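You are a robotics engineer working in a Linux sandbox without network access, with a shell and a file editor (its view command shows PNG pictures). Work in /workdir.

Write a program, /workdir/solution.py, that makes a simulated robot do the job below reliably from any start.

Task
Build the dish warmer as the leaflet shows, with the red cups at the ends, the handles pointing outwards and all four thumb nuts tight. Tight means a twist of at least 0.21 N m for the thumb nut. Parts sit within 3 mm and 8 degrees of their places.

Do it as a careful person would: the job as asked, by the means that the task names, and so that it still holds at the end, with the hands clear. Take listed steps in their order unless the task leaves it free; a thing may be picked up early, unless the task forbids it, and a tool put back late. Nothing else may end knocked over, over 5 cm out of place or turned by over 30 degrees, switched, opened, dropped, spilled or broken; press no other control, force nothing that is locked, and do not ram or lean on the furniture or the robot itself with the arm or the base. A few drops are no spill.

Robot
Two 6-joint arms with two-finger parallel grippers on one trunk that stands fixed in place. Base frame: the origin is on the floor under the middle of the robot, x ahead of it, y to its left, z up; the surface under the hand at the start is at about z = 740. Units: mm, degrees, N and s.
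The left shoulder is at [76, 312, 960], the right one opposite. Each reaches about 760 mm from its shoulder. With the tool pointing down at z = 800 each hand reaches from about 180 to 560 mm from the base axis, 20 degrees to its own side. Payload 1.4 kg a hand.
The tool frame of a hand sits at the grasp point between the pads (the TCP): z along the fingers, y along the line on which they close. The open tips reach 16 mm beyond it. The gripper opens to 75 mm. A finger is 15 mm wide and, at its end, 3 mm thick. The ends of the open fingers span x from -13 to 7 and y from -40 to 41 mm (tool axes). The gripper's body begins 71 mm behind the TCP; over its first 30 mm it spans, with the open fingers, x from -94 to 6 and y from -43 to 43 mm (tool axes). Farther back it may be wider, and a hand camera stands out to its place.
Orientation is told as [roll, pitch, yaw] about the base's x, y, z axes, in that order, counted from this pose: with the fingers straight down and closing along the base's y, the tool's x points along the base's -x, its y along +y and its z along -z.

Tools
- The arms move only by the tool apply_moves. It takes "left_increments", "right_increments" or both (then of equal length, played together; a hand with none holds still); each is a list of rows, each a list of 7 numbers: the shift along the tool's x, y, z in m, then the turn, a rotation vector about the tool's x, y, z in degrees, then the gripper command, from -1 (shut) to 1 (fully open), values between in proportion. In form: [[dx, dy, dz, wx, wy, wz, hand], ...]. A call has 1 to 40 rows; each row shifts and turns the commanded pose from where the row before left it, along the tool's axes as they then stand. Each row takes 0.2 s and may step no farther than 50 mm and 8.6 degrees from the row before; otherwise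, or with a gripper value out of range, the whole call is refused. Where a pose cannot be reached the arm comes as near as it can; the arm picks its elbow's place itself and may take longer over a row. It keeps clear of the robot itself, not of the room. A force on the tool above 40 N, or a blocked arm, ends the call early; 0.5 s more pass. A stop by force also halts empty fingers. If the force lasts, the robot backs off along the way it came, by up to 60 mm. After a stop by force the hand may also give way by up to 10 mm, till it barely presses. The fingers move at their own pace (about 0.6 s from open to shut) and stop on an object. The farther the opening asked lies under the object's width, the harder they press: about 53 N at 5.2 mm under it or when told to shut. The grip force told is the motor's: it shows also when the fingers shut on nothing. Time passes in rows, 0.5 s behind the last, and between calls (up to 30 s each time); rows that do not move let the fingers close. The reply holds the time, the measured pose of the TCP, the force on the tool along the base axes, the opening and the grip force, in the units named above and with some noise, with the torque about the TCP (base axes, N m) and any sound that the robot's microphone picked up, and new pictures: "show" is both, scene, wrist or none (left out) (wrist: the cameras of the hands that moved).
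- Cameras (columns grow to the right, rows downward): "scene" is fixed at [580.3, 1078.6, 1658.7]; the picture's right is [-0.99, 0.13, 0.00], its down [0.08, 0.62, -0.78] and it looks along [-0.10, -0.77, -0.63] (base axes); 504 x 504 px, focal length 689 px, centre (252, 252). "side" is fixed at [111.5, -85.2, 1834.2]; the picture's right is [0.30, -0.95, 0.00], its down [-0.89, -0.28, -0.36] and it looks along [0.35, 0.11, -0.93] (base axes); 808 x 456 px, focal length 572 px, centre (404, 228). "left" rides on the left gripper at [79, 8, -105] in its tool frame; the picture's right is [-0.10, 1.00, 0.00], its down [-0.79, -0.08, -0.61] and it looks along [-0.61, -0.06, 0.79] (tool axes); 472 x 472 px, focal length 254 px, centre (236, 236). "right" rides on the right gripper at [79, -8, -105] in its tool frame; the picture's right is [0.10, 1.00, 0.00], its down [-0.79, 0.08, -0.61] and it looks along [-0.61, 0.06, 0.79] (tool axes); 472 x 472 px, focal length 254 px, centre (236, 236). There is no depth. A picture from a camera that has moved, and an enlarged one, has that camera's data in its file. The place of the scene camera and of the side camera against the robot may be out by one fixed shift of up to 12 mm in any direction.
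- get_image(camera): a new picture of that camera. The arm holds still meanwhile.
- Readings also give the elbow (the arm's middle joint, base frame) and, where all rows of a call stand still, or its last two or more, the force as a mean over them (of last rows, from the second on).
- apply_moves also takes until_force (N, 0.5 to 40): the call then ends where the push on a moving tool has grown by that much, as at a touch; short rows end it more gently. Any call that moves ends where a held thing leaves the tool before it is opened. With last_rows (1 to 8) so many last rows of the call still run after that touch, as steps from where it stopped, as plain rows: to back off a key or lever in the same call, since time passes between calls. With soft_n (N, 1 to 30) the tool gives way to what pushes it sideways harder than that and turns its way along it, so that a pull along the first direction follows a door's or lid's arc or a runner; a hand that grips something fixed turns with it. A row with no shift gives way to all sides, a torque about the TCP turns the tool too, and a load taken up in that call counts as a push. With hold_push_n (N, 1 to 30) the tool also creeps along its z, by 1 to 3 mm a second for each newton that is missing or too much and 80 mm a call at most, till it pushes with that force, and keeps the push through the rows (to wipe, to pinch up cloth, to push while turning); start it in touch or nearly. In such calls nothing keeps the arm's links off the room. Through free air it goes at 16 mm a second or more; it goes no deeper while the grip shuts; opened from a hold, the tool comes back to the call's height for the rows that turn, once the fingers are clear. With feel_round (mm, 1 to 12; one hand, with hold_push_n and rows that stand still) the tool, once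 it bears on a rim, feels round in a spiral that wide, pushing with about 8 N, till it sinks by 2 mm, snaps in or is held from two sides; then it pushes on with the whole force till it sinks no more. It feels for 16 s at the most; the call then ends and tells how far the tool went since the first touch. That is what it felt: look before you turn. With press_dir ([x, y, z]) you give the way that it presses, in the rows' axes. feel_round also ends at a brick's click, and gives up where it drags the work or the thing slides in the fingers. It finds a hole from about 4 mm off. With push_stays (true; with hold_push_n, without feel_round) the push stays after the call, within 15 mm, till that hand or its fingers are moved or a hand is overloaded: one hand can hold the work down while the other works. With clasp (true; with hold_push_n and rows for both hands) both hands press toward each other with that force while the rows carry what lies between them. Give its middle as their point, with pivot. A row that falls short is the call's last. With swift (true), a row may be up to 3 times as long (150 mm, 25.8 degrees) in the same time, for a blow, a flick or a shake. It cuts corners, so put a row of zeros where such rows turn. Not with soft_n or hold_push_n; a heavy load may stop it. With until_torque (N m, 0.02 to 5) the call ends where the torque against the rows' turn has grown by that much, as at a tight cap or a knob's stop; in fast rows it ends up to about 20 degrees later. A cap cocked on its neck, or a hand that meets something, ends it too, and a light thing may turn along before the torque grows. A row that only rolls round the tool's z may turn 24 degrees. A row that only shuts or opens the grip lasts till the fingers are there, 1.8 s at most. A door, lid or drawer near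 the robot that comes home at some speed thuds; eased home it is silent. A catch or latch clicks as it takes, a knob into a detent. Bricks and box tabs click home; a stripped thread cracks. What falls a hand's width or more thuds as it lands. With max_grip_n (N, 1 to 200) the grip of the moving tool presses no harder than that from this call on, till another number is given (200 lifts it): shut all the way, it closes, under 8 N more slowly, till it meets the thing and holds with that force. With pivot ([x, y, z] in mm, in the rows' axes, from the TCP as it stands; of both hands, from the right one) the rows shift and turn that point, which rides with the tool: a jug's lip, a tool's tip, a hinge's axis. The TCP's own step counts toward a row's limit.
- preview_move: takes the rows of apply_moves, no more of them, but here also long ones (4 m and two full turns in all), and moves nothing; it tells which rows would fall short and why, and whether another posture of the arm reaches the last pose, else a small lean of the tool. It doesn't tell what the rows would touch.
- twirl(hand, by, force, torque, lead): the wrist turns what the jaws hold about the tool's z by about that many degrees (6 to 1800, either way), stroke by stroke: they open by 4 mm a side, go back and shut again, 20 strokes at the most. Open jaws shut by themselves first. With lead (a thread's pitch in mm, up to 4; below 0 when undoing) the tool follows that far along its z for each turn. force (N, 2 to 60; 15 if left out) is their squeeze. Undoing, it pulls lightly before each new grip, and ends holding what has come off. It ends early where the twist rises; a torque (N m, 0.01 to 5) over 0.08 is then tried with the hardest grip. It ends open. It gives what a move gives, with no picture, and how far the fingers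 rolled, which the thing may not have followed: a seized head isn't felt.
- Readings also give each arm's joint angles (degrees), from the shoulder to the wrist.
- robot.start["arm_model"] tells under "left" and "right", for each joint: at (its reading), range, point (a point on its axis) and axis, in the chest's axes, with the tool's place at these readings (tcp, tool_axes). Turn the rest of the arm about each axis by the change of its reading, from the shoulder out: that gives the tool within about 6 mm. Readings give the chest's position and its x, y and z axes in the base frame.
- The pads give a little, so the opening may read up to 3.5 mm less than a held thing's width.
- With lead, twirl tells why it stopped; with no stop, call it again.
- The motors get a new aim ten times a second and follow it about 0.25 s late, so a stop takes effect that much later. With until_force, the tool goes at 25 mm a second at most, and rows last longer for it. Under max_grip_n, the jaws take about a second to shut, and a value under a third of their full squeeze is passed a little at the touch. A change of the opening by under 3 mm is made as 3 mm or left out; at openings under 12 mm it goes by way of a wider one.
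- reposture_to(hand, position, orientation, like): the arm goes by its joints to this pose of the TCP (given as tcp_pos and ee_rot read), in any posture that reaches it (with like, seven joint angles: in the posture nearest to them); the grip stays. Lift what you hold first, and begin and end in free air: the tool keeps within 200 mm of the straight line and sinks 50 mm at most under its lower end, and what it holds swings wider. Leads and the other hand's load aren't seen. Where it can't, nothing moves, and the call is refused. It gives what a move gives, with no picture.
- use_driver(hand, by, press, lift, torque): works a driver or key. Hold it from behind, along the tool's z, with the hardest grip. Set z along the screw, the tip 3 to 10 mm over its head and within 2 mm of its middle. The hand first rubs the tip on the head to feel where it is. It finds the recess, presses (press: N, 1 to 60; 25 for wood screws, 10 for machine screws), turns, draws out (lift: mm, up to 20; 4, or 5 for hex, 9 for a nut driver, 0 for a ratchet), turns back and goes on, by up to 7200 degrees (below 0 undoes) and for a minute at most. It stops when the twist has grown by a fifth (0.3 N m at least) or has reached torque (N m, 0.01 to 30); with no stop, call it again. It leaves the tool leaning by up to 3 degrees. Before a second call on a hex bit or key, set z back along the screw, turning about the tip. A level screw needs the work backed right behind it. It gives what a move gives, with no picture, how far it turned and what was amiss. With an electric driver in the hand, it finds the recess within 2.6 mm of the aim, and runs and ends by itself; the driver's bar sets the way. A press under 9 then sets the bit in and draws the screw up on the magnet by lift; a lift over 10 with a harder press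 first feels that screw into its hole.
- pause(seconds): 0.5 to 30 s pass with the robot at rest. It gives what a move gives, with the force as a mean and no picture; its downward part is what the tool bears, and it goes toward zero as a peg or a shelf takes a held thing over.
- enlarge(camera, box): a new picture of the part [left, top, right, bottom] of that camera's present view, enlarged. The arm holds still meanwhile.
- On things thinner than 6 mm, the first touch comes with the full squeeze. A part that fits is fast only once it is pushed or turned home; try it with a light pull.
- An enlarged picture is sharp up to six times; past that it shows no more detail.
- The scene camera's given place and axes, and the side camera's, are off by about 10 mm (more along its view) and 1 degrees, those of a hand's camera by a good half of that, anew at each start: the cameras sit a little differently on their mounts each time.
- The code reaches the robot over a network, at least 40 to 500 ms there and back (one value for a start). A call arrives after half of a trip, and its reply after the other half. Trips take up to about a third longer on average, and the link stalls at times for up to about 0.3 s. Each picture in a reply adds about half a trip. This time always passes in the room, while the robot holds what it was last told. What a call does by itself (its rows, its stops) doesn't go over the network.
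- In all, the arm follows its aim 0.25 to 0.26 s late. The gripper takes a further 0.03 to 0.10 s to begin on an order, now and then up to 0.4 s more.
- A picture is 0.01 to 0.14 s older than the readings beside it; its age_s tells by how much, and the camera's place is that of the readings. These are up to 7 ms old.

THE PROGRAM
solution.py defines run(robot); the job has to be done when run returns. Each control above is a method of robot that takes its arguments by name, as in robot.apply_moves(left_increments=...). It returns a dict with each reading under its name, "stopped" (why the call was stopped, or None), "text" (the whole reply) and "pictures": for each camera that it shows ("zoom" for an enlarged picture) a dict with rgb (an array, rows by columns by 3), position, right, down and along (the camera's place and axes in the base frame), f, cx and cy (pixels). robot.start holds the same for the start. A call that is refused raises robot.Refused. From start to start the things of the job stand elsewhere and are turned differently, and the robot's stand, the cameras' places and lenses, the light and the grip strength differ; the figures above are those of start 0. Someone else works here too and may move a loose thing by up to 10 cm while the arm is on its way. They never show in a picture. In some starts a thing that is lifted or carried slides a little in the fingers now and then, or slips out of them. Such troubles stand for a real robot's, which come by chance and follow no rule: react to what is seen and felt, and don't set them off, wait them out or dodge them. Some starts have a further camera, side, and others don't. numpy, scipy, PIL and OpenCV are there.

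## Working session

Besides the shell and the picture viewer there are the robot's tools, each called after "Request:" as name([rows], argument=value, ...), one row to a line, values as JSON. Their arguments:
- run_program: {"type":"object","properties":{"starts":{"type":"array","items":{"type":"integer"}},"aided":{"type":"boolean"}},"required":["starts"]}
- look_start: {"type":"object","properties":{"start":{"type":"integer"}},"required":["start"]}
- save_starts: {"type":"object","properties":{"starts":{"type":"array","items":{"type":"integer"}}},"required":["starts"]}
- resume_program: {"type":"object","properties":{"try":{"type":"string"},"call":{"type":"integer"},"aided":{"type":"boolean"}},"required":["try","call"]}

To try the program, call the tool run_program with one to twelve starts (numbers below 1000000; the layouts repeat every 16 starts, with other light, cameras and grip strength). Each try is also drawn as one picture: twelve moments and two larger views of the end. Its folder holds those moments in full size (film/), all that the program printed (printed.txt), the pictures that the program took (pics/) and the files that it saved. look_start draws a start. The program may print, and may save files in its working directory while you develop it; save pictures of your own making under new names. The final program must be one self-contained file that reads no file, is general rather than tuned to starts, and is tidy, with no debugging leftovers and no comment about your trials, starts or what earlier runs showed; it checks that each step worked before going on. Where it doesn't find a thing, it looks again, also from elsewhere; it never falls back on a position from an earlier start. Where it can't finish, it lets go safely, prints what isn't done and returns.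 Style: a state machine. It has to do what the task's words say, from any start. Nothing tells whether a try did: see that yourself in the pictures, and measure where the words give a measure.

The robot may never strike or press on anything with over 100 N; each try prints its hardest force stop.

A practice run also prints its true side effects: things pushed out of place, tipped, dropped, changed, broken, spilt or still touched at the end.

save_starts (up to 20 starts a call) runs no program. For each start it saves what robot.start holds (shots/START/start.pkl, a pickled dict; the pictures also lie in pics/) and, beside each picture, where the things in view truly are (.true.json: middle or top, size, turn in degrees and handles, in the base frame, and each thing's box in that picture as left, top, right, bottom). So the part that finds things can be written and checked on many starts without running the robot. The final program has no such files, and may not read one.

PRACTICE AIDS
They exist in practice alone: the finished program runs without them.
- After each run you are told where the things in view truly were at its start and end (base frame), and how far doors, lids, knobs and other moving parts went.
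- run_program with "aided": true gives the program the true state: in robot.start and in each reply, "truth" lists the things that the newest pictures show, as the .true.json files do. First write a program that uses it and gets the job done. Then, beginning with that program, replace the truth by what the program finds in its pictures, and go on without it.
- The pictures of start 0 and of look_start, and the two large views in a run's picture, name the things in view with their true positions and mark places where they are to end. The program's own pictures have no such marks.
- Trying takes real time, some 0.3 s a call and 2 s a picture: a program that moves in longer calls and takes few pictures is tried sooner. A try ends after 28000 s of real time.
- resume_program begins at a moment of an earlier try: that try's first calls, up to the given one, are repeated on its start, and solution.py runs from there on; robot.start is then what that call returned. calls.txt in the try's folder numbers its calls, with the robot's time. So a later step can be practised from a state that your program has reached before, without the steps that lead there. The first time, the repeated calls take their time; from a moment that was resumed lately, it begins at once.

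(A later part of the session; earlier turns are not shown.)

View /tmp/v.png

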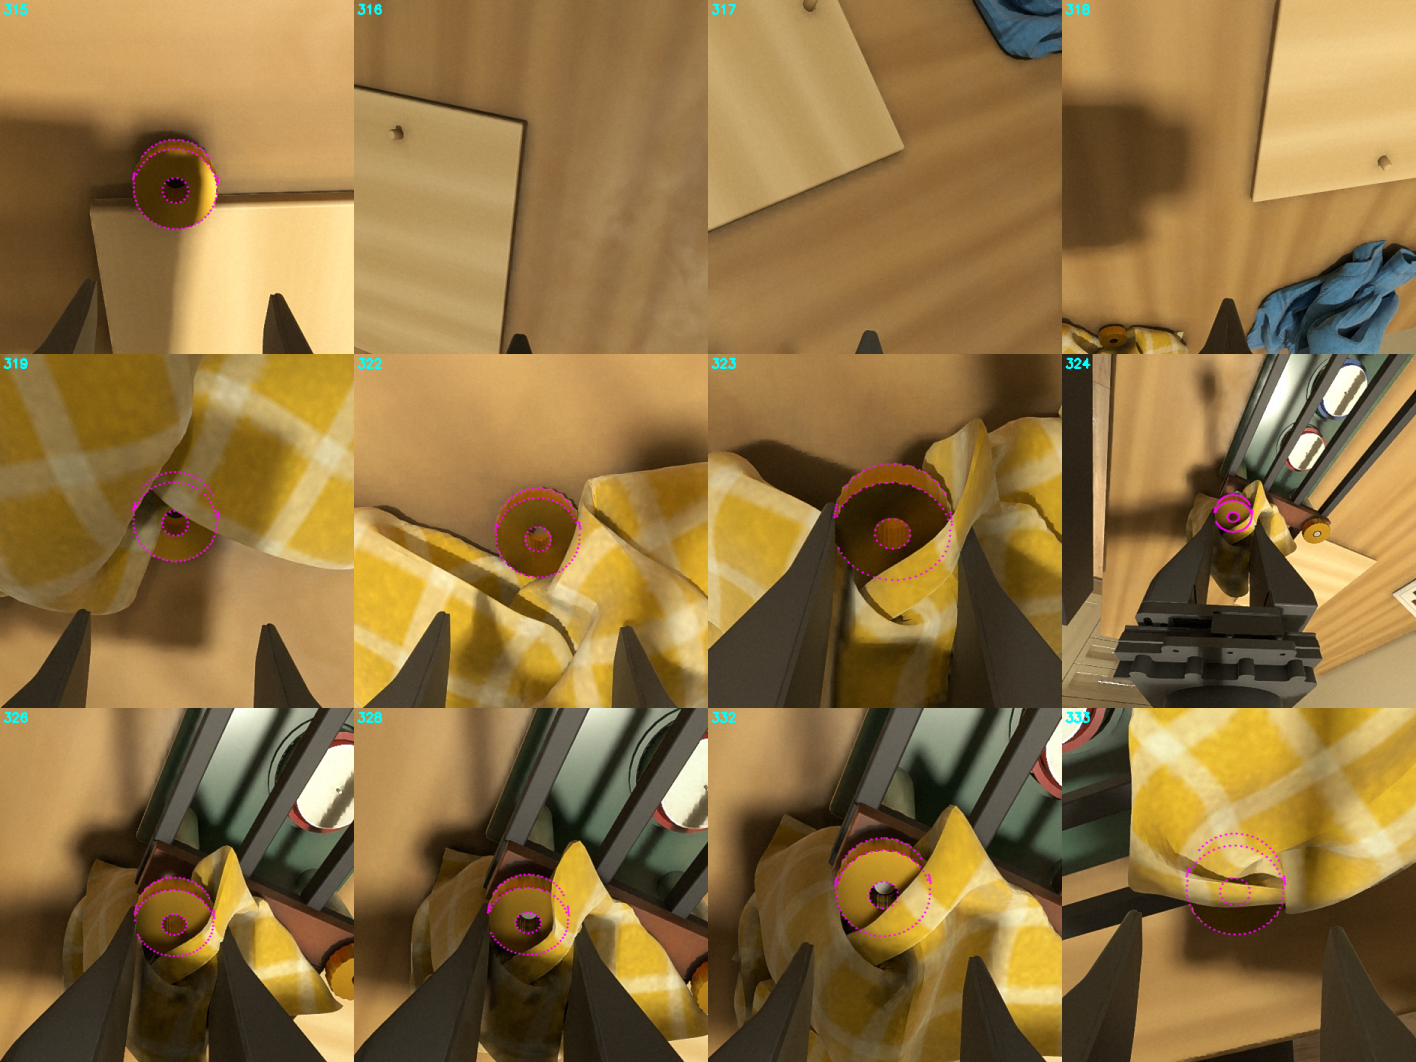

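```bash
cd /workdir; for d in runs/03[3-9]* runs/040*; do [ -f $d/log.txt ] || continue; r=$(tail -1 $d/printed.txt | cut -c1-40); s=$(grep -E "SETBACK" $d/log.txt | sed 's/SETBACK //; s/the //g; s/thumb //' | cut -c1-34 | uniq -c | sed 's/^ *1 //; s/^ *//' | head -8 | tr '\n' ';'); echo "${d#runs/} [$r] $s"; done | cut -c1-330
```

```text
033_start19 [Not done: thumb nut, thumb nut, thumb nu] 4 nut does not get tight;an arm has fallen short of its way;3 nut does not get tight;stopped in row 1 (left hand): held;
034_start19 [The dish warmer is built, and its four n] 
035_start19 [The dish warmer is built, and its four n] an arm has fallen short of its way;
036_start37 [The dish warmer is built, and its four n] blue cup is not where it was;red cup is not where it was;
036_start38 [Not done: grid, handle, handle, thumb nu] pillar does not sit right;pillar cannot be reached;pillar does not sit right;stopped in row 5 (left hand): forc;3 stopped in row 6 (left hand): forc;stopped in row 8 (left hand): forc;2 stopped in row 6 (left hand): forc;stopped in row 7 (left hand): forc;
036_start39 [Not done: red cup, blue cup, blue cup, r] 9 base cannot be moved;
036_start40 [Not done: snuffer, pillar, pillar, pilla] an arm has not got where it was se;no red cup is in sight;2 no blue cup is in sight;7 snuffer is not where it was;an arm has not got where it was se;stopped in row 6 (right hand): for;
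036_start42 [The dish warmer is built, and its four n] pillar does not sit right;
036_start43 [Not done: snuffer, pillar, pillar, pilla] 9 snuffer cannot be reached;
037_start64 [Not done: red cup, blue cup, blue cup, r] 
037_start65 [Not done: red cup, blue cup, blue cup, r] 
037_start66 [Not done: red cup, blue cup, blue cup, r] 
037_start68 [Not done: red cup, blue cup, blue cup, r] 
037_start70 [Not done: red cup, blue cup, blue cup, r] 
037_start72 [Not done: red cup, blue cup, blue cup, r] 
037_start73 [Not done: red cup, blue cup, blue cup, r] 
037_start76 [Not done: red cup, blue cup, blue cup, r] 
038_start80 [The dish warmer is built, and its four n] base is not where it was;nut does not sit right;nut does not get tight;
038_start81 [Not done: grid, handle, handle, thumb nu] base is not where it was;grid does not sit right;8 no grid is in sight;
038_start87 [The dish warmer is built, and its four n] blue cup has slipped out of hand;nut has slipped out of hand;nut does not go into its seat;fingers have missed nut;nut cannot be reached;
038_start88 [The dish warmer is built, and its four n] snuffer is not where it was;an arm has fallen short of its way;grid does not sit right;7 no grid is in sight;2 base is not where it was;fingers have missed nut;nut does not sit right;
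038_start89 [The dish warmer is built, and its four n] fingers do not get down round pill;nut does not sit right;an arm has not got where it was se;an arm has fallen short of its way;
038_start92 [The dish warmer is built, and its four n] stopped in row 8 (left hand): forc;an arm has not got where it was se;stopped in row 2 (left hand): forc;an arm has not got where it was se;stopped in row 8 (left hand): forc;tea light cannot be reached;stopped in row 8 (left hand): forc;stopped in row 7 (left hand): forc;
039_start100 [The dish warmer is built, and its four n] red cup is not where it was;grid is not where it was;
039_start102 [The dish warmer is built, and its four n] base is not where it was;an arm has not got where it was se;
039_start107 [The dish warmer is built, and its four n] 
039_start97 [The dish warmer is built, and its four n] base is not where it was;grid has slipped out of hand;
039_start98 [The dish warmer is built, and its four n] an arm has not got where it was se;base is not where it was;
039_start99 [The dish warmer is built, and its four n] tea light is not where it was;
040_start109 [The dish warmer is built, and its four n] pillar does not sit right;
040_start110 [The dish warmer is built, and its four n] 
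040_start111 [The dish warmer is built, and its four n] fingers have missed tea light;
040_start112 [The dish warmer is built, and its four n] blue cup is not where it was;fingers do not get down round grid;
040_start117 [The dish warmer is built, and its four n] fingers do not get down round pill;
040_start119 [Not done: red cup, blue cup, blue cup, r] 9 base was not found;
040_start120 [The dish warmer is built, and its four n] an arm has not got where it was se;
040_start121 [The dish warmer is built, and its four n] fingers do not get down round red ;nut does not go into its seat;
040_start122 [Not done: thumb nut] blue cup is not where it was;2 nut has slipped out of hand;nut is not where it was;nut is not on its rod;3 no nut is in sight;nut cannot be reached;2 no nut is in sight;
040_start124 [The dish warmer is built, and its four n] 2 red cup is not where it was;fingers do not get down round tea ;pillar does not sit right;pillar cannot be reached;
```

```bash
cd /workdir; cat dev/src/60_plan.py dev/src/50_move.py dev/src/33_kinds.py
```

```text
# ---------------------------------------------------------------- choosing grasps

SPARE = 14.0      # by how much the fingers open wider than the thing they go for
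LOOSE = 8.0       # by how much they open to let it go
TOO_RISKY = 0.6


@dataclass
class Grasps:
    """Poses of the tool in the frame of a thing, with their sites, widths and risks of failing."""
    frames: np.ndarray
    sites: np.ndarray
    widths: np.ndarray
    risks: np.ndarray


@lru_cache(maxsize=None)
def grasps_of(kind):
    rows = []
    signs, pitches = (1,) if kind.round else (1, -1), every(15 if kind is BASE else 7.5)
    for (index, site), sign, pitch in itertools.product(enumerate(kind.sites), signs, pitches):
        axis, start = sign * site.axis, X if site.axis[2] else -Z
        turn = rot(pitch * axis) @ np.c_[np.cross(axis, start), axis, start]
        tip = 7.0 if abs(turn[2, 2]) > 0.9 else 4.5
        depths = [d for d in (-2, -0.5, 1, 3, 5, 8, 14, 22) if site.height / 2 - 25 < d < site.height - 4]
        for depth in depths[-5:] if site.height else [None]:
            point, risk = site.point, 0.0
            if depth is not None:
                point = point - np.sign(turn[2, 2]) * (site.height / 2 - depth) * Z
                risk = np.exp(-(depth + tip) / 2.5)
            off_centre = 0 if kind.weight else np.linalg.norm(point) / 1500
            rows.append((pose(point - (16 - tip) * turn[:, 2], turn), index, site.width, risk + off_centre))
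    return Grasps(*map(np.array, zip(*rows)))


def backed_off(tools):
    """Where the hand waits and looks before it goes down to these poses."""
    return shifted(tools, 22 * Z + 45 * unit(Z - tools[..., :3, 2]))


def stage_risk(arm, tools, openings, solids, scale):
    """The risk of running out of reach or of touching something; scale is the likely error."""
    joints = arm.joints_for(tools)
    room, stoop = arm.room(joints), np.maximum(joints[:, 1] - 76, 0)
    risk = np.where(room > 0, 0.1 * np.exp(-np.maximum(room, 0) / 4) + 0.03 * stoop, np.inf)
    able = np.isfinite(risk)
    if able.any():
        clear = hand_clearance(tools[able], openings[able], solids, 4 * scale)
        risk[able] += np.where(clear > 0, 0.3 * (np.exp(-np.maximum(clear, 0) / scale) - np.exp(-4)), np.inf)
    return risk


def risks_of(arm, tools, openings, solids, rises, wanted=True):
    """The risk of coming down to each tool pose from these heights, or from backed off."""
    lean = angle(tools[..., :3, 2], -Z)
    risk = np.where(wanted & (lean < 56), 0.04 * (lean / 45) ** 2, np.inf)
    for mishap in arm.mishaps:
        near = np.linalg.norm(tools[..., :3, 3] - mishap[:3, 3], axis=-1) < 30
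        risk += 0.2 * near * np.exp(2 * (np.sum(tools[..., :3, :3] * mishap[:3, :3], (-1, -2)) - 3))
    openings = np.broadcast_to(np.minimum(openings, 75), risk.shape)
    for rise in rises:
        live = np.isfinite(risk)
        if live.any():
            raised = backed_off(tools[live]) if rise is None else shifted(tools[live], rise * Z)
            risk[live] += stage_risk(arm, raised, openings[live], solids, 1.5 if rise == 0 else 2.5)
    return risk


def screened(eyes, targets, solids):
    """How far the solids get in the way of the sight from each eye to its target, from 0 to 1."""
    share = np.linspace(0.15, 0.8, 7)
    line = eyes[:, None] + share[:, None] * (targets - eyes)[:, None]
    return np.minimum(-clearance(line, 24 * share, solids, 0).min(-1) / 9, 1)


def sight_risk(arm, tools, solids):
    """The risk that the hand's camera misses the held thing or what lies under it."""
    cameras = tools @ arm.mount
    foot = tools[:, :3, 3] * [1, 1, 0] + (TABLE + PLATE) * Z
    aside = angle(foot - cameras[:, :3, 3], cameras[:, :3, 2])
    return (0.1 * screened(cameras[:, :3, 3], place(tools, 12 * Z), solids)
            + 0.15 * np.clip((aside - 34) / 10, 0, 1))


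def blind_risk(arm, tools, opening, marks):
    """The risk that the hand hides too many of the marks from its own camera."""
    view, local = View(arm.picture, arm.mount), place(inv(tools), marks).reshape(-1, 3)
    seen = view.inside(view.project(local), 10) & ~hidden(local, view.eye, hand_screens(opening))
    return 2.5 * np.maximum(0.3 - seen.reshape(len(tools), -1).mean(1), 0)


def best_of_alike(risk, tools):
    """For each grasp its least risk over the like poses of the thing, and the tool's pose for it."""
    return risk.min(0), tools[risk.argmin(0), np.arange(risk.shape[1])]


def pick_risks(arm, thing, solids, wanted=True):
    grasps = grasps_of(thing.kind)
    tools = thing.kind.alike(thing.frame)[:, None] @ grasps.frames
    around = solids if thing.kind.round else np.concatenate([solids, thing.solids])
    risk = risks_of(arm, tools, grasps.widths + SPARE, around, (0, 9, 24, None), wanted)
    risk = np.maximum(risk, risks_of(arm, tools, grasps.widths, solids, (0,), np.isfinite(risk)))
    live = np.isfinite(risk)
    if live.any():
        eyes = place(backed_off(tools[live]), arm.mount[:3, 3])
        risk[live] += 0.15 * screened(eyes, thing.frame[:3, 3], solids)
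    return best_of_alike(risk + grasps.risks, tools)


def put_risks(arm, kind, frame, entry, solids, wanted=True, marks=None):
    grasps = grasps_of(kind)
    tools = kind.alike(frame)[:, None] @ grasps.frames
    rises = sorted({0, 9, max(9, entry / 2), entry + 25})
    risk = risks_of(arm, tools, grasps.widths + LOOSE, solids, rises, wanted)
    live = np.isfinite(risk)
    if live.any():
        hovering = shifted(tools[live], entry * Z)
        risk[live] += sight_risk(arm, hovering, solids)
        if marks is not None:
            risk[live] += blind_risk(arm, hovering, kind.sites[0].width, marks)
    return best_of_alike(risk, tools)


def seat_risks(arm, seat, base, solids):
    frame = shifted(base.frame @ seat.frame, seat.drop * Z)
    edges = base.kind.shape.edges
    rim = edges[edges[:, 12] > 0, :3][::4]
    marks = place(base.frame, rim[np.linalg.norm((rim - seat.frame[:3, 3])[:, :2], axis=1) < 130])
    return put_risks(arm, seat.kind, frame, seat.entry - seat.drop, solids, marks=marks)


@dataclass
class Plan:
    """One hand takes a thing and puts it in its seat, or down where it is better to take."""
    risk: float
    arm: Arm
    thing: Thing
    width: float
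    pick: np.ndarray
    put: np.ndarray
    rest: np.ndarray = None    # where the thing is set down, if it does not go to its seat


def join(arm, thing, picks, puts, more, rest=None):
    risk = picks[0] + puts[0]
    k = risk.argmin()
    return Plan(risk[k] + more, arm, thing, grasps_of(thing.kind).widths[k], picks[1][k], puts[1][k], rest)


def free_spots(kind, solids, near):
    """Some places on the bare table to set a thing down, the handiest first."""
    spots = np.array([(x, y, TABLE) for x in range(255, 481, 15) for y in range(-390, 391, 15)], float)
    size = np.hypot(*np.ptp(kind.shape.skin, axis=0)[:2]) / 2 if kind is HANDLE else 28
    room = clearance(spots + 4 * Z, size, solids, 60, -np.inf)
    cost = np.where(room > 12, np.linalg.norm(spots - near, axis=1) - 3 * room - spots[:, 0], np.inf)
    chosen = []
    while np.isfinite(cost.min()) and len(chosen) < 5:
        chosen.append(spots[cost.argmin()])
        cost[np.linalg.norm(spots - chosen[-1], axis=1) < 70] = np.inf
    return chosen


def stagings(kind, solids, near):
    """Poses in which a thing may be set down on the table."""
    spots = free_spots(kind, solids, near)
    for tilt, spot in itertools.product(kind.stands, spots):
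        for turn in [0] if kind.round and not tilt else every(45):
            yield kind.on_table(shifted(spin(turn) @ spin(tilt, X), spot))


def plan_part(arms, things, seat, base, solids_without, detour):
    """The safest way to get one of the things into the seat, or its first step if it takes up to three."""
    solids = solids_without(things[0] if len(things) == 1 else None)
    puts = {arm: seat_risks(arm, seat, base, solids) for arm in arms}
    picks = {(arm, thing): pick_risks(arm, thing, solids_without(thing))
             for arm in arms for thing in things}
    best = min((join(arm, thing, pick, puts[arm], max(0, 0.7 - thing.merit))
                for (arm, thing), pick in picks.items()), key=lambda plan: plan.risk)
    if best.risk < 0.2 + detour:
        return best
    onward = {arm: puts[arm][0] for arm in arms}    # the risk that is left for each grasp
    for good_enough in (0.45, 0.9):
        ahead = dict(onward)
        for frame in stagings(seat.kind, solids, place(base.frame, seat.frame[:3, 3] * [1, 1, 0])):
            staged = Thing(seat.kind, seat.kind.righted(frame))
            later = detour + min(
                (pick_risks(arm, staged, solids, np.isfinite(ahead[arm]))[0] + ahead[arm]).min()
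                for arm in arms) / 2
            for arm in arms if later < best.risk else ():
                down = put_risks(arm, seat.kind, frame, 0, solids)
                onward[arm] = np.minimum(onward[arm], down[0] + later)
                best = min([best] + [join(arm, thing, picks[arm, thing], down, later, frame)
                                     for thing in things], key=lambda plan: plan.risk)
            if best.risk < good_enough:
                return best
        if best.risk < 0.9:
            break
    return best


def plan_aside(arms, thing, solids, taken):
    """The safest way to set a thing down clear of the solids that are to take its place."""
    picks = {arm: pick_risks(arm, thing, solids) for arm in arms}
    solids = np.concatenate([solids, taken])
    plans = [join(arm, thing, picks[arm], put_risks(arm, thing.kind, frame, 0, solids), 0.002 * k, frame)
             for k, frame in enumerate(stagings(thing.kind, solids, thing.frame[:3, 3])) for arm in arms]
    return min(plans, key=lambda plan: plan.risk)


def plan_down(arm, solids):
    """The safest way to set down what the hand holds, as it holds it."""
    kind, grasp = arm.load.kind, inv(arm.load.frame) @ arm.tool
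    frames = np.concatenate([kind.alike(frame) for frame in stagings(kind, solids, arm.tool[:3, 3])])
    risk = risks_of(arm, frames @ grasp, arm.opening + LOOSE, solids, (3, 25))
    best = (risk + angle(frames[:, :3, 2], Z) / 1000).argmin()
    return Plan(risk[best], arm, arm.load, arm.opening, arm.tool, frames[best] @ grasp, frames[best])


def arc_over(arm, nut, press=0.0):
    """Postures a degree apart in which the hand holds a nut from above, in the way that it tightens."""
    joints = arm.joints_for(pose(nut + (13.5 - press) * Z, rot(np.outer(every(1), Z)) @ DOWN))
    joints = joints[np.argsort(joints[:, 5])]
    return max(np.split(joints, np.flatnonzero(arm.room(joints) <= 0)), key=len)[1:]


def underside(thing):
    """Points all over the bottom of the box round a thing, in its frame."""
    low, high = thing.kind.shape.skin.min(0), thing.kind.shape.skin.max(0)
    return np.array([(x, y, low[2]) for x in np.linspace(low[0], high[0], 23)
                     for y in np.linspace(low[1], high[1], 9)])


def between(start, end, count):
    return nudged(start, np.outer(np.linspace(0, 1, count), gap(start, end)))


def plan_hold(arms, thing, route, solids):
    """The least risk with which one hand or both take a thing along a route, and their grasps."""
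    grasps, risks = grasps_of(thing.kind), []
    for arm in arms:
        risk = risks_of(arm, thing.frame @ grasps.frames, grasps.widths + SPARE,
                        np.concatenate([solids, thing.solids]), (0, 9, 24, None)) + grasps.risks
        later = risks_of(arm, route[:, None] @ grasps.frames, grasps.widths + LOOSE, solids, (0,),
                         np.isfinite(risk))
        last = risks_of(arm, route[-1] @ grasps.frames, grasps.widths + LOOSE, solids, (45,),
                        np.isfinite(risk))
        risks.append(risk + later.max(0) + last / 2)
    if len(arms) == 1:
        return risks[0].min(), {arms[0]: grasps.frames[risks[0].argmin()]}
    best = np.inf, None
    for sites in itertools.permutations(range(len(thing.kind.sites)), 2):
        a, b = (thing.kind.sites[k].point[:2] for k in sites)
        if np.linalg.norm(a - b) > 200:
            lopsided = abs(a[0] * b[1] - a[1] * b[0]) / np.linalg.norm(a - b) * thing.kind.weight / 1000
            chosen = [np.where(grasps.sites == k, risk, np.inf) for k, risk in zip(sites, risks)]
            risk = sum(r.min() for r in chosen) + 3 * lopsided
            if risk < best[0]:
                frames = [grasps.frames[r.argmin()] for r in chosen]
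                if hands_apart(route @ frames[0], route @ frames[1]):
                    best = risk, dict(zip(arms, frames))
    return best


def hands_apart(left, right):
    """Whether the hands keep clear of each other and the arms stay uncrossed."""
    balls = hand_balls()[:24]
    apart = np.linalg.norm(place(left, balls[:, :3])[:, None] - place(right, balls[:, :3])[:, :, None], axis=-1)
    return (apart - balls[:, 3] - balls[:, 3:4]).min() > 30 and (left - right)[:, 1, 3].min() > 0


def plan_shift(arms, thing, goals, solids):
    """A route to one of the goals, or part of the way there; two hands carry the thing, one drags it."""
    points, best = underside(thing), (np.inf, None, None)

    def room(frames):
        return clearance(place(frames, points), 0, solids, 40, -np.inf).min(-1)

    goals, costs = map(np.array, zip(*goals))
    costs = costs + 0.5 * np.exp(-room(shifted(goals, 4 * Z)) / 10)
    sides = np.sign(np.array([gap(thing.frame, goal)[5] for goal in goals]))
    for share in (1, 0.6, 0.35):
        for goal in [goals[np.where(sides == side, costs, np.inf).argmin()] for side in set(sides)]:
            goal = nudged(thing.frame, share * gap(thing.frame, goal))
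            for height in (8, 40, 75) if len(arms) > 1 else (3,):
                route = shifted(between(thing.frame, goal, 9), height * Z)
                needed = min(8, room(route[:1])[0] - 1)
                if room(shifted(route, -4 * Z)).min() > needed - 4 and room(shifted(goal[None], 4 * Z)) > 4:
                    route = np.concatenate([route, goal[None]])
                    risk, holds = plan_hold(arms, thing, route, solids)
                    best = min(best, (risk + height / 400, holds, route), key=lambda plan: plan[0])
                    break
        if best[0] < 2 * TOO_RISKY:
            break
    return best

# ---------------------------------------------------------------- free paths and viewpoints

SKY = 75.0    # no loose part stands higher than this over the table

# What the arms keep clear of: the robot's own stand and shoulders, and the leaflet.
WALLS = np.array([hull(corners((-200, -440, 0), (180, 440, 860))),
                  hull(corners((-200, -400, 0), (125, 400, 1400))), LEAFLET])


def free_path(arm, goal, solids):
    """Postures from here to the goal, raised in the middle as far as it takes."""
    share = np.linspace(0, 1, 31)
    floor = hull(corners((-500, -1000, 0), (1200, 1000, TABLE + SKY - 25)))
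    solids = np.concatenate([solids, floor[None]])
    best = None
    for lift in (0, 4, 9, 15, 22, 30, 40):
        bump = lift * np.sin(np.pi * share) ** 0.6
        path = arm.joints + np.outer(share, goal - arm.joints) + np.outer(bump, [0, -1, 0.4, 0, 0, 0])
        tools = arm.tool_at(path)
        room = hand_clearance(tools, max(arm.opening, arm.jaws), solids, 30)
        if arm.load:
            skin = place(tools @ inv(arm.tool), arm.load.skin)
            room = np.minimum(room, clearance(skin, 0, solids, 30).min(-1))
        wanted = np.minimum(30, np.minimum(room[0] + 150 * share, room[-1] + 150 * (1 - share)))
        spare = (room - wanted).min()
        if best is None or spare > best[0]:
            best = spare, path
        if spare > -2:
            break
    return arm.paced(best[1])


def viewpoints(arm, target, distances, elevations, lowest):
    """Many postures from which the hand's camera has the target in the free part of its view."""
    count = 6000
    azimuth, rise = RANDOM.uniform(0, 360, count), RANDOM.uniform(*elevations, count)
    camera = spin(azimuth) @ spin(-90 - rise, X) @ spin(RANDOM.uniform(-180, 180, count))
    camera = shifted(camera, target)
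    camera = camera @ pose(np.outer(-RANDOM.uniform(*distances, count), Z)) @ spin(-22, X)
    tools = camera @ inv(arm.mount)
    joints = arm.joints_for(tools)
    tcp = tools[:, :3, 3]
    good = (arm.room(joints) > 5) & (tools[:, 2, 2] < -0.6) & (tcp[:, 2] > TABLE + lowest)
    good &= tcp[:, 1] * arm.side > -120
    return joints[good][hand_clearance(tools[good], 0, WALLS, 20) > 15]


def varied(postures, count, known):
    """Some of the postures that differ most from one another and from the known ones."""
    chosen = list(known)
    for _ in range(min(count, len(postures))):
        apart = np.linalg.norm((postures[:, None] - chosen) * [1, 1, 1, 1, 1, 0.5], axis=2).min(1)
        chosen.append(postures[apart.argmax()])
    return sorted(chosen[len(known):], key=lambda joints: joints[5])



# ---------------------------------------------------------------- kinds of things and their seats

@dataclass
class Site:
    """Two opposite faces that the fingers can hold: their middle, normal, distance and height."""
    point: np.ndarray
    axis: np.ndarray
    width: float
    height: float


@dataclass(eq=False)
class Kind:
    name: str
    shape: Shape
    colour: str
    count: int
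    rests: list                  # how it may rest: a tilt about its x, and headings worth trying
    lean: float                  # how far it may lean beyond that
    sites: tuple = ()
    round: bool = False
    mirror: np.ndarray = None    # an axis about which half a turn changes nothing
    weight: float = 0.0
    stands: tuple = (0,)         # the tilts at which it may be set down

    def on_table(self, frame):
        return shifted(frame, (TABLE - place(frame, self.shape.skin)[:, 2].min()) * Z)

    def righted(self, frame):
        """The pose into which it rocks back if it is set down leaning."""
        if angle(frame[:3, 2], Z) < 45:
            frame = pose(frame[:3, 3], rot(swing(frame[:3, 2], Z)) @ frame[:3, :3])
        return self.on_table(frame)

    def resting(self):
        """Its resting poses over the origin of the table."""
        for tilt, headings in self.rests:
            yield from spin(np.array(headings, float)) @ self.on_table(spin(tilt, X))

    def alike(self, frame):
        """The poses in which it looks as in this one."""
        frames = frame[None]
        if self.round:
            frames = frame @ spin(np.degrees(np.arctan2(frame[2, 1], frame[2, 0])) + every(15))
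        if self.mirror is not None:
            frames = np.concatenate([frames, frames @ spin(180, self.mirror)])
        return frames

    def nearest(self, goal, frame):
        """Of the poses in which it looks as in the goal, the one least turned from the frame."""
        goals = [goal] if self.mirror is None else [goal, goal @ spin(180, self.mirror)]
        if self.round:
            goals = [pose(g[:3, 3], rot(swing(frame[:3, 2], g[:3, 2])) @ frame[:3, :3]) for g in goals]
        return min(goals, key=lambda g: np.linalg.norm(gap(frame, g)[3:]))


def every(step, end=360):
    return np.arange(0.0, end, step)


UPRIGHT = (0, [0])
BASE = Kind("base", base_shape(), "green", 1, [(0, every(6))], 0.5, weight=22.0, sites=[
    Site(rod + 86 * Z, axis, 8, 0) for rod in RODS for axis in disc(1, 0, 18)[:9]])
RED_CUP, BLUE_CUP = (
    Kind(colour + " cup", round_shape(23.5, 20, (20.6, 0)), colour, 2, [UPRIGHT, (15, every(72))], 8,
         [Site(ORIGIN, Y, 47, 20)], round=True) for colour in ("red", "blue"))
LIGHT = Kind("tea light", round_shape(19, 16), "white", 4, [UPRIGHT, (20, every(72))], 8,
             [Site(ORIGIN, Y, 38, 16)], round=True)
SNUFFER = Kind("snuffer", snuffer_shape(), "brass", 1, [UPRIGHT, (90, every(24))], 8,
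               [Site(-6 * Z, Y, 24, 12)], round=True, stands=(0, 20, 90))
PILLAR = Kind("pillar", round_shape(10, 55, (4.5, 4.5)), "white", 4, [UPRIGHT, (90, every(15, 180))],
              5, [Site(ORIGIN, Y, 20, 55), Site(ORIGIN, Z, 55, 0)], round=True, mirror=Y, stands=(0, 90))
GRID = Kind("grid", grid_shape(), "black", 1, [(0, every(4, 180))], 1, mirror=Z, weight=2.0, sites=[
    Site(np.array([x, y, 0]), X, 22, 12) for x in (-145, 145) for y in (-37.5, 0, 37.5)])
HANDLE = Kind("handle", handle_shape(), "brown", 2, [(0, every(9))], 4, [
    Site(ORIGIN, X, 22, 10), Site(np.array([44.2, 0, 3]), X, 15.5, 16),
    Site(np.array([24, 32, 0]), Y, 10, 10), Site(np.array([24, -32, 0]), Y, 10, 10)])
NUT = Kind("thumb nut", nut_shape(), "brass", 4, [UPRIGHT, (40, every(45))], 8,
           [Site(2.5 * Z, Y, 27.6, 9)], round=True)
BOARDS = [Kind("board", board_shape(length, pegs), "pale", 1, [(0, every(4, 33) - 16)], 0.5)
          for length, pegs in ((280, [(69, y, 0) for y in (-105, -35, 35, 105)]), (240, [(11, -96, 0)]))]
PARTS = [RED_CUP, BLUE_CUP, LIGHT, SNUFFER, PILLAR, GRID, HANDLE, NUT]


@dataclass(eq=False)
class Seat:
    """The place of a part on the base."""
    kind: Kind
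    frame: np.ndarray
    entry: float         # how far over its seat the part first meets what takes it
    drop: float = 1.0    # how far over its seat it may be let go
    lean: float = 6.0    # how far it may lean till the nuts press it down
    thread: float = 0.0  # how far it has to be screwed down

    @property
    def ledges(self):
        """The heights over its seat at which the part may catch on its way down."""
        shoulder = self.entry - (ROD_TOP - SHOULDER)
        return [self.entry, shoulder] if shoulder > 5 else [self.entry]

    def holds(self, thing, base):
        step = gap(self.kind.nearest(base.frame @ self.frame, thing.frame), thing.frame)
        return (np.linalg.norm(step[:2]) < 3 + self.thread / 5 and np.linalg.norm(step[3:]) < self.lean
                and -3 < step[2] < 3 + 1.25 * self.thread + self.lean / 12)


def seats():
    """All the seats, in the order of the leaflet."""
    pillar_top = PLATE + 55
    grid_top, handle_top = pillar_top + 12, pillar_top + 22
    cups = zip((RED_CUP, BLUE_CUP, BLUE_CUP, RED_CUP), RINGS)
    return (
        [Seat(kind, pose(ring + (PLATE + 10) * Z), 4, 0) for kind, ring in cups]
        + [Seat(LIGHT, pose(ring + (PLATE + 20) * Z), 8, 1) for ring in RINGS]
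        + [Seat(SNUFFER, pose(PEG + (PLATE + 12) * Z), 14, 2)]
        + [Seat(PILLAR, pose(rod + (PLATE + 27.5) * Z), ROD_TOP - PLATE, 2) for rod in RODS]
        + [Seat(GRID, pose((pillar_top + 6) * Z), ROD_TOP - pillar_top)]
        + [Seat(HANDLE, spin(turn) @ pose((145, 0, grid_top + 5)), ROD_TOP - grid_top, 2, lean=13)
           for turn in (0, 180)]
        + [Seat(NUT, pose(rod + (handle_top + 7) * Z), ROD_TOP - handle_top, 8, thread=8)
           for rod in RODS])
```

```bash
cd /workdir; s(){ echo "--- $1 $2"; sed -n "$2p" runs/040_start$1/log.txt | cut -c1-175; }; s 109 505,530; s 124 585,660 | grep -v "in hand"
```

```text
--- 109 505,530
    stuck 90.60 [-1.05  2.39 91.18] trim [ 0.99 -0.54  0.  ]
    left 46 touch miss [ 0.08  0.03 -1.46 -0.08  0.2   0.26] lead [ 0.31  0.82 -1.14  0.81 -0.73 -0.61] F [-6.3, 2.7, -0.9] w 18.80
    track pillar sup 0.94 seen 0.60 ev 63 [-0.02  0.01  0.03 -0.01 -0.02  0.  ] #147
    in hand [ 0.35 -0.03 16.41] [ 0.  0. -1.]
    track base sup 0.66 seen 0.12 ev 131 [-0.9  -0.06  0.4   0.12  0.25  0.07] #148
    offset [ 1.64 -1.37 72.84] tilt 0.24
    left 36 touch miss [ 1.53  0.37 -0.19  0.44 -0.19  0.19] lead [ 0.16  0.87 -0.77  0.62  0.4  -0.52] F [-5.3, 1.6, -0.4] w 18.80
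    track pillar sup 0.94 seen 0.60 ev 63 [-0.01  0.    0.03  0.02  0.02 -0.  ] #149
    in hand [ 0.35 -0.02 16.4 ] [ 0.01  0.   -1.  ]
    track base sup 0.66 seen 0.11 ev 119 [0.24 0.28 0.01 0.03 0.15 0.  ] #150
    offset [ 1.19 -0.82 64.83] tilt 0.50
    left 7 touch miss [ 1.74  0.75  0.03  0.12 -0.54  0.08] lead [ 0.07  1.26  0.52 -0.27 -1.15  0.02] F [1.0, -0.1, 4.2] w 18.80
    down [0.87 0.02 2.06]
    left 9 free miss [ 0.83 -0.77 -0.02 -0.13 -0.38 -0.02] lead [-0.07 -1.3  -1.3   1.17  0.01  0.06] F [0.6, 0.5, -2.8] w 28.80
== CHECK call 317 t 586.80 cpu 61.98
    track base sup 0.62 seen 0.10 ev 101 [ 1.56  0.6   0.19 -1.33 -0.7  -0.13] #151
    track pillar sup 0.89 seen 0.91 ev 72 [-1.27 -1.32  5.58  1.2  -0.48  0.01] #152
  checked pillar True [-1.12 -1.02  4.14  1.07 -0.43  0.  ]
SETBACK the pillar does not sit right
== RECOVER call 318 t 586.80 cpu 62.22
== CHOOSE call 320 t 588.80 cpu 62.23
== SEARCH call 320 t 588.80 cpu 62.23
    left 9 free miss [-0.08  0.16 -1.79  0.56  0.13 -0.21] lead [-0.41 -0.85  0.65 -0.46 -1.4   0.82] F [4.2, 2.9, 0.3] w 0.00
  likely [(np.float64(0.65), array([394., 147., 784.])), (np.float64(0.65), array([395., 146., 781.])), (np.float64(0.17), array([395., 145., 872.])), (np.float64(0.2), array(
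  searched pillar [(np.float64(0.65), array([395., 146., 781.]), 0)]
    left 25 free miss [ 0.59 -1.97  0.87 -0.2   0.3   0.15] lead [ 0.29  0.48 -0.36 -1.28  1.19  1.02] F [-2.4, 4.7, -0.1] w 0.00
--- 124 585,660
    track pillar sup 0.98 seen 0.76 ev 62 [ 0.02  0.03  0.16 -0.01  0.    0.  ] #166
    track base sup 0.79 seen 0.17 ev 233 [ 0.85  1.64  0.28 -0.45  0.61  0.19] #167
    offset [ 1.7  -1.7  80.26] tilt 0.31
    left 34 touch miss [-1.35 -1.97 -1.37 -0.25  0.07  0.1 ] lead [-0.07  0.86 -1.12  0.9  -0.55 -0.44] F [-3.7, 4.1, -1.1] w 18.40
    track pillar sup 0.98 seen 0.76 ev 62 [ 0.01  0.01  0.1  -0.04 -0.01  0.  ] #168
    track base sup 0.79 seen 0.14 ev 211 [-0.49 -1.44  0.56 -0.37  0.4  -0.01] #169
    offset [ 1.22 -1.14 63.37] tilt 0.20
    left 7 touch miss [-0.66  0.39 -0.59 -0.3  -0.15  0.07] lead [ 0.03  1.37  0.21 -0.25  0.11  0.03] F [0.0, 0.0, 2.6] w 18.20
    down [-0.16 -0.54  1.38]
    left 9 free miss [ 1.51 -0.92 -0.58 -0.28 -0.33 -0.03] lead [ 0.06 -1.31 -1.09  1.16 -0.05 -0.08] F [0.9, -0.9, -4.0] w 28.20
== CHECK call 390 t 689.30 cpu 59.34
    track base sup 0.79 seen 0.10 ev 150 [ 1.39  0.33  1.34 -0.15 -0.29 -0.03] #170
    track pillar sup 0.93 seen 0.88 ev 31 [-1.8  -3.56  1.34 -4.6   0.83  0.01] #171
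  checked pillar True [-1.79 -3.45  1.04 -4.29  0.75  0.  ]
SETBACK the pillar does not sit right
== RECOVER call 391 t 689.30 cpu 59.44
== CHOOSE call 393 t 691.40 cpu 59.44
== SEARCH call 393 t 691.40 cpu 59.45
    left 26 free miss [-0.55 -1.31 -0.31  0.17  0.01 -0.4 ] lead [-0.77 -0.44  0.74  0.72 -1.04 -0.72] F [1.8, -2.4, 2.8] w 0.00
  likely [(np.float64(0.72), array([296., 185., 783.])), (np.float64(0.72), array([296., 186., 781.])), (np.float64(0.21), array([295., 188., 872.])), (np.float64(0.22), array
  searched pillar [(np.float64(0.72), array([296., 186., 781.]), 0)]
    left 9 free miss [-1.44 -1.   -1.67 -0.01  0.34 -0.24] lead [-0.26  0.83  0.38  0.88 -1.23  0.77] F [1.3, -1.4, 1.6] w 0.00
  likely [(np.float64(0.78), array([294., 184., 782.])), (np.float64(0.78), array([295., 185., 782.])), (np.float64(0.2), array([295., 188., 872.])), (np.float64(0.21), array(
  searched pillar [(np.float64(0.78), array([295., 185., 782.]), 0)]
== CHOOSE call 397 t 701.20 cpu 59.69
== CHOOSE call 397 t 701.20 cpu 59.69
  plan pillar left 0.09 direct [622. 283. 768.] lean 30/30 put [ 375. -100.  799.]
== PICK call 397 t 701.20 cpu 60.26
    left 20 free miss [ 0.47 -2.07  3.23  0.29 -0.16 -0.25] lead [-0.07  1.41 -0.74 -1.18  0.58  0.7 ] F [-9.1, 0.7, 0.0] w 34.00
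    track pillar sup 0.86 seen 1.00 ev 98 [ 3.85 -0.69  0.23  0.2  -0.44 -0.  ] #174
    left 5 free miss [ 0.58  0.16  2.63 -0.21 -0.18  0.05] lead [-0.16  1.52  0.78 -0.91 -0.67 -0.73] F [0.0, 0.0, 2.8] w 34.00
    left 3 touch miss [ 0.69 -1.07  2.36  0.13 -0.23 -0.05] lead [ 0.08  1.51  0.72 -0.8   0.7   0.02] F [0.8, 0.0, 3.6] w 34.00
    left 1 touch miss [ 0.52 -0.07  0.89 -0.06 -0.31  0.05] lead [-0.23  1.49  0.37 -0.36 -0.85  0.06] F [1.1, -0.4, 3.3] w 34.00
    gripped [18.6] 20
    left 6 free miss [-0.18 -0.26 -2.85  0.17  0.08 -0.1 ] lead [-0.32 -2.13  0.43  1.1  -0.13  0.7 ] F [10.2, -1.0, -2.0] w 18.60
    track pillar sup 0.92 seen 0.63 ev 67 [-0.32  0.38 -0.41 -0.07 -0.34  0.  ] #175
== FIT call 406 t 717.90 cpu 60.42
    left 18 free miss [ 0.46 -2.28  0.05 -0.23 -0.38  0.03] lead [ 0.05  1.03 -1.04  1.18  0.63 -0.68] F [-1.5, 3.4, 0.1] w 18.60
    track pillar sup 0.90 seen 0.63 ev 66 [ 0.17 -0.2  -0.12  0.03  0.03  0.  ] #176
    track base sup 0.90 seen 0.06 ev 101 [ 1.   -4.26  0.48 -0.18 -0.04  0.33] #177
    offset [ -1.23  -1.2  114.56] tilt 0.42
    lowest 2
    left 3 free miss [-0.58  1.63  0.25 -0.12  0.12 -0.05] lead [-0.11  1.57  0.06 -0.54 -0.63 -0.07] F [-1.4, 0.6, 2.6] w 18.60
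    track pillar sup 0.87 seen 0.63 ev 64 [ 0.1  -0.05 -0.01 -0.1   0.01  0.01] #178
    track base sup 0.91 seen 0.06 ev 102 [ 0.56  0.54 -0.4  -0.02  0.02  0.15] #179
    offset [-0.91 -1.58 98.11] tilt 0.21
    left 9 touch miss [-0.28  0.38  1.93  0.03 -0.25 -0.25] lead [-0.05  1.48  0.56 -0.83  0.78  0.52] F [-0.4, 0.3, 2.8] w 18.60
    track pillar sup 0.88 seen 0.63 ev 64 [ 0.05 -0.02  0.    0.02  0.03  0.  ] #180
    track base sup 0.91 seen 0.06 ev 104 [ 0.6   0.22 -0.28  0.06 -0.06 -0.08] #181
    offset [-0.3  -0.38 83.81] tilt 0.22
    left 34 touch miss [-1.24 -0.27 -1.66  0.17  0.03 -0.25] lead [ 0.1   1.06 -1.27  0.83  0.85 -0.93] F [-5.0, 7.4, -1.3] w 18.60
    track pillar sup 0.85 seen 0.63 ev 62 [-0.04 -0.05 -0.02  0.12 -0.01 -0.01] #182
    track base sup 0.85 seen 0.07 ev 105 [-0.23 -1.04 -0.39 -0.08  0.24 -0.39] #183
    offset [-0.83 -0.29 63.42] tilt 0.23
    left 7 touch miss [-0.52  0.44  0.37 -0.01  0.08 -0.15] lead [ 0.02  1.35  0.54 -0.8  -0.72 -0.12] F [0.6, -0.6, 2.8] w 18.60
    down [-0.41 -0.59  2.36]
    left 9 free miss [ 0.23  0.04 -1.73 -0.13 -0.16 -0.15] lead [ 0.02 -1.62 -1.76  1.45  0.04 -0.17] F [-0.7, 0.1, -3.9] w 28.60
== CHECK call 418 t 745.00 cpu 60.83
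    track base sup 0.85 seen 0.03 ev 49 [ 0.99 -1.37  1.13 -0.25 -0.2   0.08] #184
    track pillar sup 0.88 seen 0.92 ev 92 [-0.24  0.8   0.88 -0.52 -0.39  0.  ] #185
  checked pillar True [-0.18  0.7   0.72 -0.49 -0.37  0.  ]
== CHOOSE call 419 t 745.00 cpu 60.93
== CHOOSE call 419 t 745.00 cpu 60.93
  plan pillar left inf direct [729. 271. 750.] lean 90/0 put [ 291. -108.  817.]
SETBACK the pillar cannot be reached
== RECOVER call 419 t 745.00 cpu 77.63
== CHOOSE call 421 t 763.70 cpu 77.64
== SEARCH call 421 t 763.70 cpu 77.64
    left 21 free miss [ 1.32  0.73  4.45 -0.13 -0.46  0.07] lead [-0.13  1.29 -0.45  0.46  0.93 -0.81] F [-11.7, 2.8, -2.8] w 0.00
```

```bash
cd /workdir; s(){ echo "--- $1 $2"; sed -n "$2p" runs/040_start$1/log.txt | cut -c1-175; }; s 112 783,802; s 117 505,518; s 121 98,110; s 124 417,429; s 111 267,276; s 120 17,22
```

```text
--- 112 783,802
  grid risk 0.32
    right 12 free miss [-1.07  0.5   1.65 -0.08 -0.22 -0.05] lead [-0.19 -0.54  0.65  0.54 -0.84 -0.81] F [3.9, -1.3, 2.2] w 31.60
    left 6 free miss [-3.49 -2.05 -3.3   0.07  0.23 -0.2 ] lead [-0.58  1.5  -2.29  1.39 -0.91 -0.67] F [-8.8, 2.6, -0.3] w 35.60
    right 12 free miss [-2.32  2.18 -1.06 -0.09  0.24  0.29] lead [-0.07  1.33 -1.44 -0.77  0.85  0.78] F [-9.7, -1.7, 0.5] w 35.60
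    track grid sup 0.92 seen 0.45 ev 239 [ 0.21  0.42  0.14 -0.15 -0.81  0.2 ] #214
    track grid sup 0.86 seen 0.45 ev 227 [-0.04 -2.99 -1.91 -0.15 -1.14 -0.17] #215
    left 5 free miss [-1.03  0.04  3.42  0.09 -0.27 -0.01] lead [-0.32  2.07 -0.08 -0.56 -0.18  0.8 ] F [1.6, -0.8, 2.9] w 35.60
    right 5 free miss [-2.11  2.22  3.52  0.18  0.16  0.43] lead [-0.46  1.88  0.4  -1.15 -0.59 -0.68] F [-0.4, 1.2, 2.3] w 35.60
    left 3 touch miss [-0.34 -1.7   1.85 -0.1  -0.18 -0.19] lead [-0.17  1.62 -1.35 -0.66 -0.83  0.  ] F [-8.9, 2.3, 2.6] w 35.60
    right 3 touch miss [-4.76  0.12 -0.99 -0.19  0.94 -0.02] lead [-0.38  1.39  0.46 -1.6   0.93  0.62] F [-4.3, -0.5, 2.3] w 35.60
    left 2 touch miss [-0.21 -0.99  2.62 -0.01 -0.18 -0.05] lead [-0.36  1.68 -1.29 -0.08 -0.07  0.05] F [-9.4, 3.4, 2.1] w 35.60
    right 2 touch miss [ 2.5   2.95  4.95  0.18 -0.54  0.43] lead [-0.44  1.5  -0.44 -1.05  0.09 -0.59] F [-8.5, -2.1, 2.8] w 35.60
    left 2 touch miss [ 5.16 -3.12  5.16 -0.29 -1.2  -0.03] lead [-0.42  1.5  -0.55 -0.33 -0.13  0.12] F [-9.8, 2.8, 2.0] w 35.60
    right 2 touch miss [ 4.93  4.14  8.13  0.46 -1.24  0.25] lead [-0.47 -1.49  1.22 -0.56  0.05  0.78] F [9.9, 4.1, -1.0] w 35.60
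    left 3 touch miss [ 2.3  -2.51  3.58 -0.42 -0.8  -0.16] lead [-0.37 -1.57  0.44 -0.11 -0.71  0.84] F [8.3, -3.5, -2.7] w 35.60
    right 3 touch miss [ 6.37  5.07  8.57  0.46 -1.14  0.35] lead [-0.51  1.42  2.26 -1.24  0.11  0.03] F [2.0, 1.9, 5.6] w 35.60
SETBACK the fingers do not get down round the grid
== RECOVER call 458 t 853.60 cpu 78.15
    left 7 touch miss [-0.16 -0.02 -0.03 -0.07 -0.2  -0.15] lead [ 0.24 -1.66 -1.66  1.22  0.06 -0.93] F [-0.4, 1.3, -3.7] w 43.60
    right 7 touch miss [ 0.2   0.37  0.07  0.1  -0.11  0.04] lead [ 0.23 -1.9  -1.24  0.91  0.06  0.8 ] F [0.0, -1.2, -3.5] w 43.60
--- 117 505,518
== CHOOSE call 299 t 524.30 cpu 56.48
  plan pillar left 0.14 direct [651. 378. 776.] lean 38/37 put [ 399. -141.  799.]
== PICK call 299 t 524.30 cpu 57.06
    left 16 free miss [-0.37  4.7   4.03  0.1  -0.07  0.58] lead [ 0.18  1.47 -0.65 -1.4   0.7  -0.73] F [-12.5, -1.7, 0.1] w 33.70
    track pillar sup 0.77 seen 1.00 ev 88 [-2.64  0.49  1.45  0.43 -0.41  0.  ] #136
    left 5 free miss [ 0.49  1.62  3.46 -0.11 -0.2   0.2 ] lead [ 0.43  1.55  0.91 -1.08 -0.77  0.89] F [0.3, 0.6, 2.3] w 33.70
    left 3 touch miss [ 0.52  2.44  4.    0.09 -0.47  0.22] lead [ 0.46  1.81  0.4  -0.53  0.84  0.78] F [2.2, 0.3, 2.9] w 33.70
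    left 2 touch miss [ 0.63  2.71  5.21 -0.15 -0.51  0.34] lead [ 0.55  1.9  -0.38  0.    0.15 -0.65] F [-2.6, 0.2, 1.8] w 33.70
    left 2 touch miss [ 2.67  4.17  6.74  0.33 -0.94  0.14] lead [ 0.58  1.87 -0.2  -0.39  0.82  0.52] F [-3.5, 0.3, 2.9] w 33.70
    left 2 touch miss [-3.2   3.47  0.9  -0.09  0.21  0.26] lead [ 0.65  1.86 -0.13 -0.01  0.14 -0.88] F [-0.9, 1.5, 2.9] w 33.70
SETBACK the fingers do not get down round the pillar
== RECOVER call 307 t 539.30 cpu 57.25
    left 7 touch miss [-0.26  0.65  1.1  -0.   -0.   -0.  ] lead [ 0.08 -1.79 -1.04  0.54  0.05 -0.06] F [-2.5, -0.2, -3.4] w 41.60
== CHOOSE call 312 t 545.90 cpu 57.26
--- 121 98,110
  plan red cup left 0.01 direct [366. 237. 750.] lean 0/0 put [349.  89. 778.]
== PICK call 84 t 173.40 cpu 35.42
    right 8 free miss [-0.49 -0.67  1.66  0.03 -0.23 -0.17] lead [ 0.03 -0.8  -0.86  0.49 -0.73 -0.69] F [0.0, -0.3, -2.9] w 17.70
    left 15 free miss [-1.78  0.46 -1.76  0.3   0.09 -0.03] lead [-0.36  1.08 -1.63 -0.42  0.6  -0.71] F [-6.0, 1.0, 1.1] w 60.90
    track red cup sup 0.88 seen 1.00 ev 151 [-0.37  2.47 -1.14  0.07 -0.65  0.  ] #17
    left 5 free miss [-2.95  0.33  2.67 -0.05  0.71  0.08] lead [-0.18  1.44  0.78 -1.85 -0.67  0.82] F [0.5, -1.0, 5.0] w 60.90
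    left 3 touch miss [-3.16  1.04 11.97  0.24  0.63  0.08] lead [ 0.03  2.9   1.03 -3.53  0.77  0.04] F [-1.4, -0.8, 11.8] w 60.90
    left 3 touch miss [-4.31  0.66 16.16  0.05  0.68  0.08] lead [ 0.03  3.69  0.88 -4.19 -0.77  0.04] F [-4.6, -0.4, 15.2] w 60.90
    left 4 touch miss [-4.45  1.48 17.3   0.62  1.56  0.08] lead [-0.02  3.12  0.18 -5.68  0.59  0.09] F [-7.0, 0.9, 14.8] w 60.90
    left 4 touch miss [-5.81  0.86 17.3   0.55  1.68  0.08] lead [-0.12  3.22  1.76 -5.67 -1.05  0.19] F [-2.5, -0.4, 13.9] w 60.90
SETBACK the fingers do not get down round the red cup
== RECOVER call 93 t 193.70 cpu 35.54
    left 7 touch miss [-0.26  0.62  1.73 -0.06 -0.19  0.1 ] lead [ 0.11 -1.08 -1.23  0.63  0.02 -0.01] F [-0.7, -0.1, -4.0] w 69.00
--- 124 417,429
== CHOOSE call 286 t 495.60 cpu 49.95
  plan tea light left 0.44 direct [715. 391. 748.] lean 45/45 put [341. -49. 792.]
== PICK call 286 t 495.60 cpu 50.38
    left 14 free miss [ 2.96  4.92  4.31  0.14 -0.96  0.61] lead [ 0.13  1.35 -0.76 -0.2  -1.05  0.96] F [-12.6, -1.5, -0.1] w 52.40
    track tea light sup 0.79 seen 1.00 ev 79 [ 7.41 -1.69  1.48  0.26 -0.87 -0.01] #123
    left 5 free miss [-4.27  2.5  -5.78 -0.03  0.73  0.38] lead [ 0.47  1.53 -0.64 -0.36 -0.15  0.06] F [-8.4, 0.9, 1.6] w 52.40
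    left 2 touch miss [ 3.44  2.91  7.28 -0.03 -0.78  0.17] lead [ 0.49  1.38  0.07 -1.21 -0.72  0.03] F [-6.9, -0.2, 2.7] w 52.40
    left 2 touch miss [-1.54  3.5  -1.42  0.02  0.43  0.38] lead [ 0.53 -2.45  1.1  -1.36  0.76  0.01] F [14.9, 2.4, -3.2] w 52.40
    left 2 touch miss [ 5.26  3.71 12.03  0.19 -1.36  0.21] lead [ 0.5   0.03 -0.04  0.56  0.02 -0.06] F [-3.3, -0.3, 0.3] w 52.40
    left 4 touch miss [-0.64  3.42 -1.16  0.    0.13  0.41] lead [ 0.52 -0.65  0.93 -0.92 -0.1  -0.73] F [7.8, 1.3, -0.3] w 52.40
SETBACK the fingers do not get down round the tea light
== RECOVER call 294 t 511.20 cpu 50.52
    left 7 touch miss [ 1.06 -0.09  0.28  0.13 -0.39 -0.03] lead [ 0.2  -2.01  0.37  1.36 -0.07 -0.05] F [15.2, 2.0, -1.4] w 60.40
--- 111 267,276
== PICK call 177 t 344.00 cpu 48.41
    left 20 free miss [ 0.24  0.21 -0.88 -0.12  0.12  0.2 ] lead [-0.17  1.03 -0.9   0.62 -0.74 -0.67] F [-12.1, 0.5, -0.7] w 52.10
    track tea light sup 0.72 seen 1.00 ev 66 [-3.74  3.18 -4.57 -1.49  0.17  0.01] #65
    left 5 free miss [ 0.13 -1.09  1.37  0.27 -0.14 -0.48] lead [-0.45  1.42  0.79 -0.88  0.6   0.53] F [-0.3, -0.8, 3.5] w 52.10
    left 2 touch miss [-0.99 -1.94  1.26 -0.2   0.09 -0.1 ] lead [-0.4   1.51  0.52 -0.91 -0.67 -0.74] F [-1.6, -1.2, 2.0] w 52.10
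    left 1 touch miss [ 1.94 -2.04  2.17  0.01 -0.39 -0.41] lead [-0.47  1.3  -0.63 -0.87  0.86  0.63] F [-10.8, -1.7, 1.8] w 52.10
    gripped [0.0] 38
SETBACK the fingers have missed the tea light
== RECOVER call 184 t 358.90 cpu 48.64
    left 7 touch miss [ 0.41 -0.49  0.83 -0.08 -0.11 -0.01] lead [-0.03 -1.95 -1.01  0.69  0.08  0.02] F [-1.8, -0.2, -3.9] w 8.00
--- 120 17,22
  sight 1 sup 0.84 seen 0.94 [-2.73 -3.04  8.62 -0.72 -0.82 -0.54]
    left 17 free miss [-1.16 -1.88  1.37 -0.38  0.06 -0.04] lead [ 0.1   1.18 -0.72  0.58  1.05  1.  ] F [-4.7, 11.0, -2.9] w 0.00
  sight 1 sup 0.86 seen 0.91 [ 9.12  0.59  3.55 -0.4   0.04  0.11]
    left 13 free miss [ -3.45   5.99 -20.4    2.15   2.81   0.42] lead [-0.06 -1.17  1.39 -1.09 -1.03  0.89] F [6.7, -4.3, 1.7] w 0.00
SETBACK an arm has not got where it was sent
== RECOVER call 25 t 39.20 cpu 3.04
```

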